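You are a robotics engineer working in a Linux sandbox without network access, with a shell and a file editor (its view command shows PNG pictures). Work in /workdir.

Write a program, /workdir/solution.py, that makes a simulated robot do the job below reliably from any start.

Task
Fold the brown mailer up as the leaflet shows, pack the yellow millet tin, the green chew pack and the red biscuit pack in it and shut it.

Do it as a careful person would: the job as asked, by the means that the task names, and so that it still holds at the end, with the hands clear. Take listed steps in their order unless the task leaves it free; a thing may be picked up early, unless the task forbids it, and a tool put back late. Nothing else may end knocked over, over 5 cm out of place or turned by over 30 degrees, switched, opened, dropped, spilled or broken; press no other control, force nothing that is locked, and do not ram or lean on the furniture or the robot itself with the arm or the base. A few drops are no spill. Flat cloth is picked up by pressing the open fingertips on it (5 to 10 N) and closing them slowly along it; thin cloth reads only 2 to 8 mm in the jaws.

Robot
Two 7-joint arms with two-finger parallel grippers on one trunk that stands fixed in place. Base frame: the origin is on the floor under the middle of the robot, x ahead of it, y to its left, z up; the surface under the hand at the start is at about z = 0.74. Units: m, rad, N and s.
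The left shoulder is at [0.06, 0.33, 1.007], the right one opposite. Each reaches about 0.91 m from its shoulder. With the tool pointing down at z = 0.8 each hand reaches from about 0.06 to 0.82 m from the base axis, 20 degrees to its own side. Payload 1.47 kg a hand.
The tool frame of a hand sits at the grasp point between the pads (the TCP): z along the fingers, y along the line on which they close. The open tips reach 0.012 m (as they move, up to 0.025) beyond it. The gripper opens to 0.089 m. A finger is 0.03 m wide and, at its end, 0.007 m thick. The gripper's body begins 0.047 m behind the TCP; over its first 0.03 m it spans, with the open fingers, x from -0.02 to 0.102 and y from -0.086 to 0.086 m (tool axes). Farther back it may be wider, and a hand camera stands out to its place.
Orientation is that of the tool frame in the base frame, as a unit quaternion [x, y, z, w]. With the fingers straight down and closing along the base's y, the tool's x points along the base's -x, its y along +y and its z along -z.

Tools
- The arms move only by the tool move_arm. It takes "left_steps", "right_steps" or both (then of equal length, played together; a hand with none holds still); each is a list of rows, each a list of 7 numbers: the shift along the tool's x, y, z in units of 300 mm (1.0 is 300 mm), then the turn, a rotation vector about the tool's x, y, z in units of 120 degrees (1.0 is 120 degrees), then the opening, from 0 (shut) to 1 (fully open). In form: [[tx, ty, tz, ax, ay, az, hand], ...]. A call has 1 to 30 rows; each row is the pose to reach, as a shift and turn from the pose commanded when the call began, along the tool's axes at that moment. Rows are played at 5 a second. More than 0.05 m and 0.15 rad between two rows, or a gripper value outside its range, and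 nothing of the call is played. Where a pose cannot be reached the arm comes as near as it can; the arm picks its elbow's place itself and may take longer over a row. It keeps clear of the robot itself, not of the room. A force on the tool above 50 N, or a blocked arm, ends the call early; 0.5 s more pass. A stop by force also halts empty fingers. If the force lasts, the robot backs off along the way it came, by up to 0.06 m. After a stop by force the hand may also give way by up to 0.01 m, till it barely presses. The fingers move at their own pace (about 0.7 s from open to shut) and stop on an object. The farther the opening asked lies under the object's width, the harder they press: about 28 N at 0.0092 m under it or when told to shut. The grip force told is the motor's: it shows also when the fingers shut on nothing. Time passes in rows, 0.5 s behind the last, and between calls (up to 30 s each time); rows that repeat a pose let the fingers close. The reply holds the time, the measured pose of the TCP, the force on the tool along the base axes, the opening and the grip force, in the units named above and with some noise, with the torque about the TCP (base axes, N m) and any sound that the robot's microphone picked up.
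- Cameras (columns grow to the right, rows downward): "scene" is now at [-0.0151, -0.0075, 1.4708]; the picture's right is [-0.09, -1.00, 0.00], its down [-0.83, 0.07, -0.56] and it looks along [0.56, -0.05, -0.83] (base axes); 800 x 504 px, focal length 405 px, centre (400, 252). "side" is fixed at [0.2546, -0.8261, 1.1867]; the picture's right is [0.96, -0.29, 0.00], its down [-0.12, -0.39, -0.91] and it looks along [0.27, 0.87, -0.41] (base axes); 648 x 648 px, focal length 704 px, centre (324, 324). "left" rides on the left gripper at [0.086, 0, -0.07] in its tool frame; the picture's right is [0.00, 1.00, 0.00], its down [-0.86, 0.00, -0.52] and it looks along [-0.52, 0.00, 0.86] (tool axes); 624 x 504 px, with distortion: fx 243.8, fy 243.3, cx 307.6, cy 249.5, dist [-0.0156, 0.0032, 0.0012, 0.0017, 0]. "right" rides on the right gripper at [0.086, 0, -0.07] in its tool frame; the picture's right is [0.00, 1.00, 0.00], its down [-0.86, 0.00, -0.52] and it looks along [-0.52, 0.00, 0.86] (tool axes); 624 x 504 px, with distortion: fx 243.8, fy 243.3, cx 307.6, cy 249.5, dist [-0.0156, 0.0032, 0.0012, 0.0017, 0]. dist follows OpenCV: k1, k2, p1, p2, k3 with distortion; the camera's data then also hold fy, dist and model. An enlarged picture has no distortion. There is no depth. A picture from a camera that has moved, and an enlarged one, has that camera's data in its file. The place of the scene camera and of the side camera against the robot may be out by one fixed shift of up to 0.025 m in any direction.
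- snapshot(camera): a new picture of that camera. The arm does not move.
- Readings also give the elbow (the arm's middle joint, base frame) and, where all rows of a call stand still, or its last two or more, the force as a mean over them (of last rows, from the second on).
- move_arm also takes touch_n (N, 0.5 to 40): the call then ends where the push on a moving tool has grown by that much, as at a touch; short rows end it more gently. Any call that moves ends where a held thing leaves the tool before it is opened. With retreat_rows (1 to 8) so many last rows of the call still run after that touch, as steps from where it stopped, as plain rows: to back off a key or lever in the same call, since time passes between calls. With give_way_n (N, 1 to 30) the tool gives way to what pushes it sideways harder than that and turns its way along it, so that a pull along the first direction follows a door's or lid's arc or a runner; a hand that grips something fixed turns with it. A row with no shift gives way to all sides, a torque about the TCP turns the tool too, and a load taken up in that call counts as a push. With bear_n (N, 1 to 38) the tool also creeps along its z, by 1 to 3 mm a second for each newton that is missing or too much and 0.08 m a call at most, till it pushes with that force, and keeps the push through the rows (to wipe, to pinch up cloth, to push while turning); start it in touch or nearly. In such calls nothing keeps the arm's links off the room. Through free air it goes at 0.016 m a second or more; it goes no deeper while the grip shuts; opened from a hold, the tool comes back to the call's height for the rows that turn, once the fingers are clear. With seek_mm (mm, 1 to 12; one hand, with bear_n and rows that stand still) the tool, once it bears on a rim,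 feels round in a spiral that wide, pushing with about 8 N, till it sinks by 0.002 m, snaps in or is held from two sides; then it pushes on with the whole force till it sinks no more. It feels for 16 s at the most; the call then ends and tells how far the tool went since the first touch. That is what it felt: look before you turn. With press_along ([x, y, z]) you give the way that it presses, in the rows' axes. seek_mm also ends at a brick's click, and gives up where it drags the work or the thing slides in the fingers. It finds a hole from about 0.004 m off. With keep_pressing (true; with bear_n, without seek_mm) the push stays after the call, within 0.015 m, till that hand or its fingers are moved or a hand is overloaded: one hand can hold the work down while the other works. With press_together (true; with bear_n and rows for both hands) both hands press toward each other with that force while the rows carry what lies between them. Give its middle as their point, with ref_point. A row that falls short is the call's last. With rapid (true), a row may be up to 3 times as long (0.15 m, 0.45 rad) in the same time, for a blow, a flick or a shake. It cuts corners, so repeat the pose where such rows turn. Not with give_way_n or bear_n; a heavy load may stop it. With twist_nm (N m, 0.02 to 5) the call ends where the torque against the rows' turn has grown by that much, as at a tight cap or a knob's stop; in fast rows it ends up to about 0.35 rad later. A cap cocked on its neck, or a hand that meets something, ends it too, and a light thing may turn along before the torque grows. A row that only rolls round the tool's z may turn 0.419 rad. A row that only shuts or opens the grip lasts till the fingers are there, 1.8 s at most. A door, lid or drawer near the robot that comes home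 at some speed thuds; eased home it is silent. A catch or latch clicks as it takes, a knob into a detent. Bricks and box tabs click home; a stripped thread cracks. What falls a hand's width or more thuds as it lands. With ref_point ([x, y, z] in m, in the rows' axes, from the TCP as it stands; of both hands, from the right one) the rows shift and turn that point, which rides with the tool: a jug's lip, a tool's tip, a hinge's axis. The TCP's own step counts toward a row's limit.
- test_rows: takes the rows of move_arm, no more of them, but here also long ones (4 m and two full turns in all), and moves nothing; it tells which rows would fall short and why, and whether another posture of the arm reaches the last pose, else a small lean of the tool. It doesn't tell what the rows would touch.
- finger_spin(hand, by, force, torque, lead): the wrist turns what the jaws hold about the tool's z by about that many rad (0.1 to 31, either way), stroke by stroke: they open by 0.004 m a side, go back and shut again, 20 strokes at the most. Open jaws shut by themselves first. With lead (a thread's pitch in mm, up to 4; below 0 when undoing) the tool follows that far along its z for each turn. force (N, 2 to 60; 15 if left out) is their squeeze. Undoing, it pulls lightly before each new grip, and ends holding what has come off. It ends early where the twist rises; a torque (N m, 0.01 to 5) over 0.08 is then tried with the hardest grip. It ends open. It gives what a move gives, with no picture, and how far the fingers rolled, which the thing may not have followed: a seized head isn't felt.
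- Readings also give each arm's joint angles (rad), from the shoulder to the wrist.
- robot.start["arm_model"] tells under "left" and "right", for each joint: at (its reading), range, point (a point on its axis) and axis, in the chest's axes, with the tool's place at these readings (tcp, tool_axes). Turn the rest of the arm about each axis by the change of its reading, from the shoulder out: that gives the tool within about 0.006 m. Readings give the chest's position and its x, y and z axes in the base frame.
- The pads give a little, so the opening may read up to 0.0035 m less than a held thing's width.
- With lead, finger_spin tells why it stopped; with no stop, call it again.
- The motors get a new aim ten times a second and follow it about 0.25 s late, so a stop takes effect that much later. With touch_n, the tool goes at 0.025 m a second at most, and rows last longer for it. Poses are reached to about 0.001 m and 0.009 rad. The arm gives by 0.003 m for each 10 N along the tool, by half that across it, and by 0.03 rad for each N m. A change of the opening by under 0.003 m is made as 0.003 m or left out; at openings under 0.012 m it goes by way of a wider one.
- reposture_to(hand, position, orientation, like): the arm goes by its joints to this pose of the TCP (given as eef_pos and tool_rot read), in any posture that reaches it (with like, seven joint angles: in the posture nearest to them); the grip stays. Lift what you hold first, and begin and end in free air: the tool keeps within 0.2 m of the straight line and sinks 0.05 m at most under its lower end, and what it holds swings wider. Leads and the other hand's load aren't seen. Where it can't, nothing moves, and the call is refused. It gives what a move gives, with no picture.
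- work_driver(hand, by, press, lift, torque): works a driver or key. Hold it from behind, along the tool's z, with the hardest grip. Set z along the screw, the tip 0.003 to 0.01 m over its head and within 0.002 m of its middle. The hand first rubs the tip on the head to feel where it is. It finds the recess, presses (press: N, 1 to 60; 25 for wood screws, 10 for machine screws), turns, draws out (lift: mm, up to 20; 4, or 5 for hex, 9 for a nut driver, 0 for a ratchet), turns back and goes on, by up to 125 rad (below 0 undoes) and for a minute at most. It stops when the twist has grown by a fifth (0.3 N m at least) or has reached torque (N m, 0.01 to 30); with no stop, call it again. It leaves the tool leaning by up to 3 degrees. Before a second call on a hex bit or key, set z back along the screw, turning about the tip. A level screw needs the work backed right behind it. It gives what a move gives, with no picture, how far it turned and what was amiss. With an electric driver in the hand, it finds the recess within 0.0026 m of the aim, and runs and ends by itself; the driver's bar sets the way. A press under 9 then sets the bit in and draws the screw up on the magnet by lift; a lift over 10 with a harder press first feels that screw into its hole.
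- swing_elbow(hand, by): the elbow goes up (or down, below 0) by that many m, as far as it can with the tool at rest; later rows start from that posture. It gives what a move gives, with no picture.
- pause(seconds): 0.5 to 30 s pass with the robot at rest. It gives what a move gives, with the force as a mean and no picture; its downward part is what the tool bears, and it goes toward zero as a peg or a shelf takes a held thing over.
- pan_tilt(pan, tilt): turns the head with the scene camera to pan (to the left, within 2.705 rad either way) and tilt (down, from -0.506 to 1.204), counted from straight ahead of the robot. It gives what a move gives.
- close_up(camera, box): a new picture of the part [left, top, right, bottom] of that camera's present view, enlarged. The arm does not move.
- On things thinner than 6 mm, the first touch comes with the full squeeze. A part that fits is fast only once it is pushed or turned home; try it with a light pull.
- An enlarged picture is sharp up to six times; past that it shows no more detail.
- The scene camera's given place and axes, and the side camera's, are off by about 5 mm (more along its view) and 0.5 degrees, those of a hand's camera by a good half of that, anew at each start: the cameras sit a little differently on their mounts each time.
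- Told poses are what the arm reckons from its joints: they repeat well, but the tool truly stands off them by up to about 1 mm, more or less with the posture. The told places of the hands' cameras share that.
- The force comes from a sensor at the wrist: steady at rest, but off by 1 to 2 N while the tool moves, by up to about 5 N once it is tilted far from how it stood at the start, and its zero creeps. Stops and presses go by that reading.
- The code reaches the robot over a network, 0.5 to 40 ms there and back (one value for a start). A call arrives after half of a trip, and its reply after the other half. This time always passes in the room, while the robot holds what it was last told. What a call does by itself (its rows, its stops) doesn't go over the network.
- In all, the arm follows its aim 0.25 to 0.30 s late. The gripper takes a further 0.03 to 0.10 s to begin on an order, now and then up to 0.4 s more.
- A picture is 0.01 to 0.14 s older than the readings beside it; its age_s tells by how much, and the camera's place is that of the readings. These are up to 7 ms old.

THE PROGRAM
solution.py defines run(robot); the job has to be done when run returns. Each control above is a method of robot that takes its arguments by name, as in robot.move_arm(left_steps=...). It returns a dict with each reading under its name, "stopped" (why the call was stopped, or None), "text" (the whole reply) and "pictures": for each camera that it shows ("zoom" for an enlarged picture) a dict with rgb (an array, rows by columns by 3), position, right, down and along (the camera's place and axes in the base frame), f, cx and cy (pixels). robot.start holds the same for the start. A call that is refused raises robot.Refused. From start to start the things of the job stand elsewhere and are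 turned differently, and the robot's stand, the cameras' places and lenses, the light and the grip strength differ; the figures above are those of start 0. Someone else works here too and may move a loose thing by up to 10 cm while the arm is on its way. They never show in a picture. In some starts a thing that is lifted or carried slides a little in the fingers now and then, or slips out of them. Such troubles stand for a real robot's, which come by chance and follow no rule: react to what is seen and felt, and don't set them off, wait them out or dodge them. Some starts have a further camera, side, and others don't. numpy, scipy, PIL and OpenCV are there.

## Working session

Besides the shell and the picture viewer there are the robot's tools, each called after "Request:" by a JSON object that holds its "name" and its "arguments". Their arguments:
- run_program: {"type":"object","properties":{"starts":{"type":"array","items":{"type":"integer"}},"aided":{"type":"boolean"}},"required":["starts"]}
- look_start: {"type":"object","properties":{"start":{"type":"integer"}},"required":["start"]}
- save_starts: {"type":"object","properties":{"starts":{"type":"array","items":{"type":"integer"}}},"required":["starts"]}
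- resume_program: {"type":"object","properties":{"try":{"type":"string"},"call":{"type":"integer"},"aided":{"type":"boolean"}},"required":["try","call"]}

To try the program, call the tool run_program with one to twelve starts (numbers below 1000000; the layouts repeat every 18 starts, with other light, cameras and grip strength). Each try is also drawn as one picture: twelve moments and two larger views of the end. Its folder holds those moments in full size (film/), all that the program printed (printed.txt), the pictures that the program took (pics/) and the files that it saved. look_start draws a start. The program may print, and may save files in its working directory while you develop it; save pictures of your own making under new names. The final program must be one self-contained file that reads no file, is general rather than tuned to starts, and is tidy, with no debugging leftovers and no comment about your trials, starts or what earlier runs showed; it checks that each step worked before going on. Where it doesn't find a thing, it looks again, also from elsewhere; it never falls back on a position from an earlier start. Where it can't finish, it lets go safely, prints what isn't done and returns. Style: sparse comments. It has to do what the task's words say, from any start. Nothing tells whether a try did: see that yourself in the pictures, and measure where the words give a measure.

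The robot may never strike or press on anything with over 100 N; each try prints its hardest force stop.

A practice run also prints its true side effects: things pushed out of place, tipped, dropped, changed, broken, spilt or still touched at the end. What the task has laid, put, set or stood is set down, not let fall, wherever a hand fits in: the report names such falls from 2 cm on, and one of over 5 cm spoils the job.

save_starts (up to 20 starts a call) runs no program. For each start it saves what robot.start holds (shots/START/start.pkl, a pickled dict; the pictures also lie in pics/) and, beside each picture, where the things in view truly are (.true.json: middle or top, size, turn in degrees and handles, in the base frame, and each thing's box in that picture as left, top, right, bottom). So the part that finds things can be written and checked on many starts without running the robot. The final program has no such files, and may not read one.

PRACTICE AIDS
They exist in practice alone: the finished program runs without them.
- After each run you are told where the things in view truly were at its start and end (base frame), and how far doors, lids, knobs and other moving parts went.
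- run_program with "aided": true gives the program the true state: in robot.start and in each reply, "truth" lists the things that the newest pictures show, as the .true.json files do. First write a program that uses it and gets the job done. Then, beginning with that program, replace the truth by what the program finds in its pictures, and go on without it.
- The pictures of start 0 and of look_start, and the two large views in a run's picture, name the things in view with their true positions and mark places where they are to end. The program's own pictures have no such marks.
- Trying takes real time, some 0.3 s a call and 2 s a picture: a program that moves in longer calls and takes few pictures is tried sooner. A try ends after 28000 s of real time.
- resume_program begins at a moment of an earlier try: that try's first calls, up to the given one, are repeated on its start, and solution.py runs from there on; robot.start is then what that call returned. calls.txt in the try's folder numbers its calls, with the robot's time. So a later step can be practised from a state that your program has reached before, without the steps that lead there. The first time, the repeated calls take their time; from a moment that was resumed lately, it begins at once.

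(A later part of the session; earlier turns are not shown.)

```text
truly, parts that move: brown mailer right inner wall turns from 90 (shut) to 0 (open) degrees: 0 at the start, -0.1 to 109.1 on the way, 89.6 at the end; brown mailer right wall top turns from 90 (shut) to 0 (open) degrees: 0 at the start, 0 to 99.3 on the way, 89.8 at the end; brown mailer right outer wall turns from 90 (shut) to 0 (open) degrees: -0 at the start, -0 to 90.4 on the way, 89.6 at the end; brown mailer left outer wall turns from 90 (shut) to 0 (open) degrees: -0 at the start, -0 to 90.4 on the way, 89.6 at the end; brown mailer left wall top turns from 90 (shut) to 0 (open) degrees: 0 at the start, -0.6 to 89 on the way, 87.4 at the end; brown mailer right front ear turns from 90 (shut) to 0 (open) degrees: -0 at the start, -15.5 to 168.2 on the way, 89.5 at the end; brown mailer left inner wall turns from 90 (shut) to 0 (open) degrees: 0 at the start, 0 to 110.2 on the way, 91.9 at the end; brown mailer left front ear turns from 90 (shut) to 0 (open) degrees: -0 at the start, -15.5 to 167.1 on the way, 89.5 at the end
0@22 1@43 2@91 3@130 4@159 5@181 6@204 7@244 8@280 9@303 10@326 11@347 12@352 13@370 14@395 The mailer is folded, packed and shut.
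END 418  [array([64.3,  3. , 11. ]), array([-59.7,   2. ,  11. ]), array([ 3.3, -4. , 11. ])]

start 322: the program ran to its end; ended at 832 s after 433 calls; force stops 0; side effects: none; picture: runs/080_start322/film.png
truly, at the start (base frame, m): brown mailer middle [0.572, 0.004, 0.741], turned -102.0 degrees; yellow millet tin middle [0.634, 0.356, 0.748], turned -116.0 degrees; brown mailer inside top [0.576, 0.003, 0.743], turned -102.0 degrees; green chew pack middle [0.595, -0.295, 0.748], turned -119.0 degrees; red biscuit pack middle [0.776, -0.224, 0.748], turned 151.0 degrees; brown mailer right inner wall middle [0.53, -0.195, 0.741], turned to 0.0 degrees (shut 90.0, open 0.0); brown mailer right front ear middle [0.461, -0.095, 0.741], turned to -0.0 degrees (shut 90.0, open 0.0); brown mailer right wall top middle [0.537, -0.16, 0.741], turned to 0.0 degrees (shut 90.0, open 0.0); brown mailer left front ear middle [0.511, 0.14, 0.741], turned to -0.0 degrees (shut 90.0, open 0.0); brown mailer front wall middle [0.485, 0.022, 0.741], turned to 0.0 degrees (shut 90.0, open 0.0); brown mailer right outer wall middle [0.545, -0.125, 0.741], turned to -0.0 degrees (shut 90.0, open 0.0); brown mailer left outer wall middle [0.6, 0.132, 0.741], turned to -0.0 degrees (shut 90.0, open 0.0); brown mailer right back ear middle [0.634, -0.132, 0.741], turned to 0.0 degrees (shut 90.0, open 0.0); brown mailer left wall top middle [0.607, 0.168, 0.741], turned to 0.0 degrees (shut 90.0, open 0.0); brown mailer left inner wall middle [0.615, 0.203, 0.741], turned to 0.0 degrees (shut 90.0, open 0.0)
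truly, at the end (base frame, m): brown mailer middle [0.51, 0.0, 0.741], turned -89.0 degrees; yellow millet tin middle [0.512, -0.005, 0.751], turned 58.0 degrees; brown mailer inside top [0.514, 0.0, 0.743], turned -89.0 degrees; green chew pack middle [0.512, -0.061, 0.751], turned 0.0 degrees; red biscuit pack middle [0.511, 0.055, 0.751], turned 1.0 degrees; brown mailer right wall top middle [0.512, -0.095, 0.807], turned to 90.5 degrees (shut 90.0, open 0.0); brown mailer left wall top middle [0.508, 0.095, 0.808], turned to 89.0 degrees (shut 90.0, open 0.0); brown mailer right front ear middle [0.48, -0.096, 0.773], turned to 89.5 degrees (shut 90.0, open 0.0); brown mailer right outer wall middle [0.512, -0.099, 0.775], turned to 89.6 degrees (shut 90.0, open 0.0); brown mailer right lid wing middle [0.512, -0.087, 0.783], turned to 90.1 degrees (shut 90.0, open 0.0); brown mailer right inner wall middle [0.512, -0.092, 0.775], turned to 88.9 degrees (shut 90.0, open 0.0); brown mailer left front ear middle [0.477, 0.094, 0.773], turned to 89.5 degrees (shut 90.0, open 0.0); brown mailer left outer wall middle [0.508, 0.098, 0.775], turned to 89.6 degrees (shut 90.0, open 0.0); brown mailer left lid wing middle [0.509, 0.087, 0.783], turned to 89.8 degrees (shut 90.0, open 0.0); brown mailer right back ear middle [0.542, -0.095, 0.773], turned to 89.5 degrees (shut 90.0, open 0.0); brown mailer left inner wall middle [0.509, 0.091, 0.775], turned to 90.3 degrees (shut 90.0, open 0.0)
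truly, parts that move: brown mailer right inner wall turns from 90 (shut) to 0 (open) degrees: 0 at the start, -0.1 to 109.6 on the way, 88.9 at the end; brown mailer right front ear turns from 90 (shut) to 0 (open) degrees: -0 at the start, -9.6 to 166.5 on the way, 89.5 at the end; brown mailer right wall top turns from 90 (shut) to 0 (open) degrees: 0 at the start, 0 to 99.3 on the way, 90.5 at the end; brown mailer left front ear turns from 90 (shut) to 0 (open) degrees: -0 at the start, -9.6 to 169.4 on the way, 89.5 at the end; brown mailer front wall turns from 90 (shut) to 0 (open) degrees: 0 at the start, 0 to 141.9 on the way, 89.2 at the end; brown mailer right outer wall turns from 90 (shut) to 0 (open) degrees: -0 at the start, -0 to 90.4 on the way, 89.6 at the end; brown mailer left outer wall turns from 90 (shut) to 0 (open) degrees: -0 at the start, -0 to 90.4 on the way, 89.6 at the end; brown mailer right back ear turns from 90 (shut) to 0 (open) degrees: 0 at the start, -13.4 to 161.1 on the way, 89.5 at the end
0@20 1@64 2@112 3@147 4@177 5@199 6@222 7@259 8@295 9@318 10@341 11@362 12@367 13@385 14@410 The mailer is folded, packed and shut.
END 433  [array([60.7,  0.8, 11. ]), array([-55.3,   2.1,  11. ]), array([ 4.7,  1.9, 11. ])]

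start 323: the program ran to its end; ended at 827 s after 430 calls; force stops 0; side effects: none; picture: runs/080_start323/film.png
truly, at the start (base frame, m): brown mailer middle [0.478, 0.013, 0.741], turned -70.0 degrees; yellow millet tin middle [0.515, 0.312, 0.748], turned 160.0 degrees; brown mailer inside top [0.482, 0.015, 0.743], turned -70.0 degrees; green chew pack middle [0.419, -0.412, 0.748], turned -164.0 degrees; red biscuit pack middle [0.619, -0.319, 0.748], turned 104.0 degrees; brown mailer right front ear middle [0.437, -0.13, 0.741], turned to -0.0 degrees (shut 90.0, open 0.0); brown mailer left front ear middle [0.354, 0.095, 0.741], turned to -0.0 degrees (shut 90.0, open 0.0); brown mailer left outer wall middle [0.433, 0.137, 0.741], turned to -0.0 degrees (shut 90.0, open 0.0); brown mailer right inner wall middle [0.549, -0.177, 0.741], turned to 0.0 degrees (shut 90.0, open 0.0); brown mailer right wall top middle [0.537, -0.144, 0.741], turned to 0.0 degrees (shut 90.0, open 0.0); brown mailer right outer wall middle [0.524, -0.11, 0.741], turned to -0.0 degrees (shut 90.0, open 0.0); brown mailer left wall top middle [0.42, 0.171, 0.741], turned to 0.0 degrees (shut 90.0, open 0.0); brown mailer front wall middle [0.395, -0.018, 0.741], turned to 0.0 degrees (shut 90.0, open 0.0); brown mailer left inner wall middle [0.408, 0.204, 0.741], turned to 0.0 degrees (shut 90.0, open 0.0); brown mailer left back ear middle [0.519, 0.157, 0.741], turned to 0.0 degrees (shut 90.0, open 0.0); brown mailer back wall middle [0.562, 0.045, 0.741], turned to -0.0 degrees (shut 90.0, open 0.0)
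truly, at the end (base frame, m): brown mailer middle [0.509, -0.002, 0.741], turned -90.0 degrees; yellow millet tin middle [0.508, -0.005, 0.751], turned -23.0 degrees; brown mailer inside top [0.513, -0.002, 0.743], turned -90.0 degrees; green chew pack middle [0.511, -0.064, 0.751], turned -2.0 degrees; red biscuit pack middle [0.511, 0.054, 0.751], turned 180.0 degrees; brown mailer right wall top middle [0.509, -0.097, 0.808], turned to 90.3 degrees (shut 90.0, open 0.0); brown mailer left wall top middle [0.509, 0.094, 0.808], turned to 88.4 degrees (shut 90.0, open 0.0); brown mailer right front ear middle [0.477, -0.097, 0.773], turned to 89.5 degrees (shut 90.0, open 0.0); brown mailer right outer wall middle [0.509, -0.1, 0.775], turned to 89.6 degrees (shut 90.0, open 0.0); brown mailer right lid wing middle [0.509, -0.088, 0.783], turned to 90.2 degrees (shut 90.0, open 0.0); brown mailer right inner wall middle [0.509, -0.093, 0.775], turned to 89.1 degrees (shut 90.0, open 0.0); brown mailer left front ear middle [0.477, 0.094, 0.773], turned to 89.5 degrees (shut 90.0, open 0.0); brown mailer left outer wall middle [0.509, 0.097, 0.775], turned to 89.6 degrees (shut 90.0, open 0.0); brown mailer right back ear middle [0.54, -0.097, 0.773], turned to 89.5 degrees (shut 90.0, open 0.0); brown mailer left lid wing middle [0.509, 0.085, 0.783], turned to 90.0 degrees (shut 90.0, open 0.0); brown mailer left inner wall middle [0.509, 0.09, 0.775], turned to 91.0 degrees (shut 90.0, open 0.0)
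truly, parts that move: brown mailer right front ear turns from 90 (shut) to 0 (open) degrees: -0 at the start, -16.2 to 167.3 on the way, 89.5 at the end; brown mailer left front ear turns from 90 (shut) to 0 (open) degrees: -0 at the start, -16.2 to 168.2 on the way, 89.5 at the end; brown mailer left outer wall turns from 90 (shut) to 0 (open) degrees: -0 at the start, -0 to 90.4 on the way, 89.6 at the end; brown mailer right inner wall turns from 90 (shut) to 0 (open) degrees: 0 at the start, -0.1 to 106.9 on the way, 89.1 at the end; brown mailer right wall top turns from 90 (shut) to 0 (open) degrees: 0 at the start, 0 to 99.3 on the way, 90.3 at the end; brown mailer right outer wall turns from 90 (shut) to 0 (open) degrees: -0 at the start, -0 to 90.4 on the way, 89.6 at the end; brown mailer left wall top turns from 90 (shut) to 0 (open) degrees: 0 at the start, -0.6 to 91.8 on the way, 88.4 at the end; brown mailer front wall turns from 90 (shut) to 0 (open) degrees: 0 at the start, 0 to 144.8 on the way, 89.2 at the end
0@20 1@57 2@109 3@147 4@177 5@199 6@222 7@259 8@294 9@315 10@338 11@359 12@364 13@382 14@407 The mailer is folded, packed and shut.
END 430  [array([62.3,  2. , 11. ]), array([-55.7,   2. ,  11. ]), array([ 3.3, -1. , 11. ])]
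```

```bash
cd /workdir; cat mk.sh; wc -l src/*; ls runs | tail -20
```

```text
#!/bin/bash
# no args: the final program; "dev [files]": with the logging harness
cd /workdir
if [ -n "$1" ]; then shift; cat src/*.py dev/model.py dev/harness.py dev/h2.py "$@" > solution.py; else cat src/*.py | grep -v '# dev$' > solution.py; fi
python3 -m py_compile solution.py && wc -l solution.py
   63 src/10_head.py
  215 src/20_motion.py
   61 src/30_blank.py
  210 src/40_view.py
  214 src/45_sight.py
  107 src/50_grips.py
  253 src/60_fold.py
   74 src/70_lid.py
  173 src/80_goods.py
  185 src/90_job.py
 1555 total
077_start304
078_start185
078_start304
078_start306
078_start309
078_start310
078_start311
079_start311
080_start312
080_start313
080_start314
080_start315
080_start316
080_start317
080_start318
080_start319
080_start320
080_start321
080_start322
080_start323
```

```bash
cd /workdir; cp -r src src_0640; cat src/10_head.py src/20_motion.py src/30_blank.py
```

```text
"""Fold the roll-end mailer, pack the three goods in it and shut it.

Lengths are mm and angles degrees. The mailer's frame has its origin on the table under the middle
of the floor panel, x to the right as seen from the front wall, y toward the lid and z up.
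"""
import re
from collections import Counter, namedtuple
from contextlib import suppress
from functools import partial
from itertools import chain, product

import cv2
import numpy as np
from scipy.spatial.transform import Rotation

RIGHT, LEFT = 1, -1
NAME = {RIGHT: "right", LEFT: "left"}
TABLE = 740.0
SPAN = 88.9
UP = np.array([0.0, 0.0, 1.0])
HALF = 1.45
FINGER = 5.5
SHOULDER = np.array([330.0, -390.0])
POSTURE = [0.82, -0.37, -0.51, 2.28, -0.19, 1.19]
MIDDLE = np.array([0.0, 45.0, 0.0])
THICK = 17.0

# A colour is told by two log ratios against the grey table: red to green and green to blue.
Good = namedtuple("Good", "size round slot painted colour")
GOODS = {
    "green chew pack": Good((75, 34), False, 59, (0, 17), lambda rg, gb: (rg < -0.12) & (gb > 0.15)),
    "red biscuit pack": Good((60, 42), False, -55, (0, 17), lambda rg, gb: rg > 0.3 + 0.8 * abs(gb)),
    "yellow millet tin": Good((51, 51), True, 4, (12, 17), lambda rg, gb: (rg > 0.05) & (gb > 0.3 + 1.7 * rg)),
}


class Failed(Exception):
    pass


def cos(a):
    return np.cos(np.radians(a))


def sin(a):
    return np.sin(np.radians(a))


def wrap(a):
    return (a + 180.0) % 360.0 - 180.0


def turn(axis, a):
    return cv2.Rodrigues(np.radians(a) * np.asarray(axis, float))[0]


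def rz(a):
    return turn((0, 0, 1), a)


def vec(*v):
    return np.array(v, float)


# A pose is [x, y, z of the point between the fingertips, heading of the hand camera (not wrapped),
# lean of the hand toward x, lean toward y, opening].
def attitude(cam, lean_x=0.0, lean_y=0.0):
    return turn((-lean_y, lean_x, 0), 1.0) @ rz(cam) @ np.diag([1.0, -1.0, -1.0])


def bearing(axes, near):
    """The inverse of attitude, with the camera's heading nearest to the one given."""
    back = -axes[:, 2]
    lean = back[:2] / max(np.hypot(*back[:2]), 1e-9) * np.degrees(np.arctan2(np.hypot(*back[:2]), back[2]))
    x = turn((-lean[1], lean[0], 0), -1.0) @ axes[:, 0]
    return near + wrap(np.degrees(np.arctan2(x[1], x[0])) - near), *lean


def tip_reach(opening):
    return np.sqrt(55.0 ** 2 - (opening / 2 - 9.0) ** 2) - 29.9


def tcp(p):
    axes = attitude(*p[3:6])
    return p[:3] - axes[:, 2] * tip_reach(p[6]), axes


def step_to(start, goal):
    (place, axes), (to, rot) = tcp(start), tcp(goal)
    spin = Rotation.from_matrix(axes.T @ rot).as_rotvec(degrees=True)
    return vec(*((to - place) @ axes / 300.0), *(spin / 120.0), np.clip(goal[6] / SPAN, 0, 1)).tolist()


def pose(at, cam, lean=(0, 0), opening=0.0, point=(0, 0, 0)):
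    """The pose that puts a point of the tool, given from between the fingertips, at a place."""
    return vec(*(vec(*at) - attitude(cam, *lean) @ vec(*point)), cam, *lean, opening)


def against(point, normal, cam, lean=(0, 0), opening=0.0, finger=0):
    """The pose in which the fingertips, or the one on that side of the tool's y, just touch a face."""
    x, y, z = vec(*normal) @ attitude(cam, *lean)
    middle = finger * (opening + FINGER) / 2
    stand = max(max(15.0 * abs(x) - (s * opening / 2 - middle) * y,
                    15.0 * abs(x) - (s * (opening / 2 + FINGER) - middle) * y,
                    8.0 * abs(x) - (s * (opening / 2 + 13.0) - middle) * y + 10.0 * z)
                for s in ([finger] if finger else [-1, 1]))
    return pose(vec(*point) + stand * vec(*normal), cam, lean, opening, (0, middle, 0))


def moved(p, dx=0.0, dy=0.0, dz=0.0, opening=None):
    q = p + vec(dx, dy, dz, 0, 0, 0, 0)
    q[6] = p[6] if opening is None else opening
    return q


class Frame:
    """A frame on the table. With side LEFT it is mirrored, so that one plan serves both ends."""

    def __init__(self, x=0.0, y=0.0, yaw=-90.0, side=RIGHT):
        self.origin, self.yaw, self.side = vec(x, y, TABLE), -90.0 + wrap(yaw + 90.0), side
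        self.axes = rz(yaw) @ np.diag([side, 1.0, 1.0])

    def of(self, side):
        return Frame(*self.origin[:2], self.yaw, side)

    def heading(self, cam):
        return cam if self.side == RIGHT else -180.0 - cam

    def to_base(self, p):
        lean = self.axes[:2, :2] @ p[4:6]
        return vec(*(self.origin + self.axes @ p[:3]), self.heading(p[3]) + self.yaw, *lean, p[6])

    def from_base(self, p):
        lean = self.axes[:2, :2].T @ p[4:6]
        return vec(*self.local(p[:3]), self.heading(p[3] - self.yaw), *lean, p[6])

    def local(self, points):
        return (np.asarray(points) - self.origin) @ self.axes

    def world(self, points):
        return np.asarray(points) @ self.axes.T + self.origin


class Hand:
    def __init__(self, rig, side):
        self.rig, self.side, self.name = rig, side, NAME[side]
        self.aim = self.zero = None
        self.load = None

    def read(self, key):
        return np.array(self.rig.reply[f"{self.name}_{key}"], float)

    def width(self):
        return 1000.0 * float(self.read("width"))

    def grips(self):
        return float(self.read("finger_force")) > 4.5

    def twisted(self):
        return np.abs(self.read("joint angles")[:6] - POSTURE).max() > 1.2

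    def measured(self, opening=None):
        axes = Rotation.from_quat(self.read("tool_rot")).as_matrix()
        near = self.aim[3] if self.aim is not None else self.side * (-145 - np.degrees(self.read("joint angles")[6])) - 180
        opening = self.width() if opening is None else opening
        return vec(*(1000.0 * self.read("eef_pos") + axes[:, 2] * tip_reach(opening)), *bearing(axes, near), opening)

    def balls(self):
        """Spheres, as x, y, z and radius, that cover the arm."""
        tip, elbow = 1000.0 * self.read("eef_pos"), 1000.0 * self.read("elbow")
        x, _, z = Rotation.from_quat(self.read("tool_rot")).as_matrix().T
        across = np.cross(elbow - tip, z)
        across /= np.linalg.norm(across)
        wrist = tip - 247 * z + 76 * np.cross(z, across)
        arm = [(60, -330 * self.side, 1007, 85), (*elbow, 110), (*wrist, 88), (*(tip - 305 * z), 58),
               (*(tip - 150 * z), 52), (*(tip - 70 * z), 58), (*(tip + 10 * z), 22)]
        motor = [(*(tip - 247 * z + s * 75 * across), 60) for s in (1, -1)]
        camera = (*(tip + 30 * x - 130 * z), 15), (*(tip + 90 * x - 82 * z), 26)
        return np.vstack([np.linspace(a, b, 14) for a, b in [*zip(arm, arm[1:]), motor, camera]])

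    def tare(self):
        self.zero = self.read("ft_force")

    def force(self, frame):
        return (self.read("ft_force") - self.zero) @ frame.axes

    def at(self, frame):
        return frame.from_base(self.aim)

    def felt(self, frame):
        return frame.from_base(self.measured())

    def go(self, frame, *poses, step=30.0, settle=0, **options):
        return self.rig.move({self: [frame.to_base(p) for p in poses]}, step, settle, **options)

    def unwind(self, frame, goal):
        """Go to a pose in free air by the joints, ending with the elbow up."""
        goal = frame.to_base(moved(goal, opening=self.aim[6]))
        place, axes = tcp(goal)
        roll = np.radians(-247.0 - Frame(side=self.side).from_base(goal)[3])
        try:
            self.rig.reply = self.rig.robot.reposture_to(
                hand=self.name, position=(place / 1000).tolist(), orientation=Rotation.from_matrix(axes).as_quat().tolist(),
                like=[*POSTURE, float(roll)])
        except self.rig.robot.Refused:
            self.rig.move({self: [goal]})
        self.aim = goal
        if self.rig.reply["stopped"]:
            self.rig.resync(self.rig.hands.values())
            raise Failed("the arm was stopped on its way")

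    def bear(self, frame, force, rounds=8):
        """Shift the aim until what the hand touches pushes back with this force."""
        for _ in range(rounds):
            excess = self.force(frame) - force
            if np.abs(excess).max() < 1.0 + 0.06 * np.linalg.norm(force):
                break
            self.go(frame, moved(self.at(frame), *np.clip(0.45 * excess, -8, 8)), step=4, settle=1)


class Rig:
    def __init__(self, robot):
        self.robot, self.reply, self.clicks, self.busy = robot, robot.start, 0, RIGHT
        self.hands = {side: Hand(self, side) for side in (RIGHT, LEFT)}
        for hand in self.hands.values():
            hand.aim = hand.measured()
            hand.tare()

    def move(self, plans, step=30.0, settle=0, **options):
        """Lead hands through equally long lists of poses. False if a touch that was asked for ended it."""
        hands = list(plans)
        self.busy = hands[0].side
        goals = list(zip(*plans.values()))
        for _ in range(12):
            path, last = [], [h.aim for h in hands]
            for row in goals:
                need = max(max(np.linalg.norm((g - p)[:3]) / step, np.abs((g - p)[3:6]).sum() / 7.5,
                               abs((g - p)[6]) / 25.0) for g, p in zip(row, last))
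                n = max(1, int(np.ceil(need - 1e-6)))
                path += [[p + (g - p) * (k + 1) / n for g, p in zip(row, last)] for k in range(n)]
                last = row
            path += [last] * settle
            idle = {h: h.aim for h in self.hands.values() if h not in hands}
            goals = self.play(hands, path, options)
            if not goals:
                return True
            if "as much as was asked" in self.reply["stopped"]:
                return False
            if "held thing left" not in self.reply["stopped"] or any(h.load for h in hands):
                break
            # Card that slides off the fingers while it is folded ends the call and unloads both hands.
            hands += list(idle)
            goals = [[*row, *idle.values()] for row in goals]
        raise Failed(self.reply["stopped"])

    def play(self, hands, path, options):
        """Play rows of poses. Returns those that a stop has left over."""
        for start in range(0, len(path), 30):
            rows = path[start:start + 30]
            steps = {f"{hand.name}_steps": [step_to(hand.aim, row[i]) for row in rows] for i, hand in enumerate(hands)}
            self.reply = self.robot.move_arm(**steps, **options)
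            self.clicks += self.reply["text"].count("click")
            found = re.search(r"stopped in row (\d+)", self.reply["text"])
            done = min(int(found.group(1)), len(rows)) if found else len(rows)
            for hand, p in zip(hands, rows[done - 1]):
                hand.aim = p
            if self.reply["stopped"]:
                self.resync(hands if "as much as was asked" in self.reply["stopped"] else self.hands.values())
                return path[start + done - 1:]
            if "out of reach" in self.reply["text"]:
                self.resync(hands)
                raise Failed("out of reach")
        return []

    @staticmethod
    def resync(hands):
        for hand in hands:
            hand.aim = hand.measured(hand.aim[6])

def blank_panels():
    """name: (parent, point on the hinge, direction away from the hinge, outline), lying flat."""
    def both(half):
        return half + [(-x, y) for x, y in reversed(half)]

    ear = [(95, 59.5), (145, 59.5), (148, 62.5), (148, 106), (123, 118.5), (95, 120)]
    wing = [(87.4, 124.5), (98, 126), (110, 131.5), (123, 141), (135, 155), (145, 170), (145, 206), (87.4, 226)]
    notch = [(11, -122.3), (9.5, -116.8), (5.5, -112.8), (0.1, -111.3)]
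    flap = [(83, 232), (83, 270), (81.3, 278.4), (76.6, 285.6), (69.4, 290.3), (61, 292)]
    panels = {
        "floor": (None, (0, 0), (0, 0), both([(98.3, -56.3), (98.3, 56.3)])),
        "front": ("floor", (0, -56.3), (0, -1), both([(96.3, -56.3), (96.3, -122.3)] + notch)),
        "back": ("floor", (0, 56.3), (0, 1), both([(96.3, 56.3), (96.3, 122.8)])),
        "lid": ("back", (0, 122.8), (0, 1), both([(88, 122.8), (88, 232)])),
        "flap": ("lid", (0, 232), (0, 1), both(flap)),
    }
    for s in (RIGHT, LEFT):
        for name, parent, hinge, outline in (
                ("front ear", "front", 95, [(x, -y) for x, y in ear]),
                ("back ear", "back", 95, ear),
                ("wing", "lid", 87.4, wing),
                ("outer", "floor", 98.3, [(98.3, -57.8), (164.4, -57.8), (164.4, 57.8), (98.3, 57.8)]),
                ("top", ("outer", s), 164.4, [(164.4, -54.3), (171, -54.3), (171, 54.3), (164.4, 54.3)]),
                ("inner", ("top", s), 171, [(171, -54.3), (236, -51.5), (236, 51.5), (171, 54.3)])):
            panels[name, s] = (parent, (s * hinge, 0), (s, 0), [(s * x, y) for x, y in outline])
    return panels


PANELS = blank_panels()


def placements(angles):
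    """Rotation and shift that take each panel from the flat blank to its place at these fold angles."""
    out = {}
    for name, (parent, hinge, away, _) in PANELS.items():
        rot, shift = out.get(parent, (np.eye(3), np.zeros(3)))
        fold = turn((away[1], -away[0], 0), angles.get(name, 0.0))
        pivot = vec(*hinge, HALF)
        out[name] = rot @ fold, shift + rot @ (pivot - fold @ pivot)
    return out



class Crease:
    """A hinge seen end-on: a panel that lay along `away` folds toward `toward`."""

    def __init__(self, point, away, toward=(0, 0, 1)):
        self.point, self.away, self.toward = vec(*point), vec(*away), vec(*toward)

    def along(self, a):
        return self.away * cos(a) + self.toward * sin(a)

    def outward(self, a):
        return self.along(a - 90.0)

    def at(self, a, r, off=0.0):
        return self.point + r * self.along(a) + off * self.outward(a)

    def push(self, a, r, cam, lean=(0, 0), off=0.0):
        return against(self.at(a, r, HALF + off), self.outward(a), cam, lean)
```

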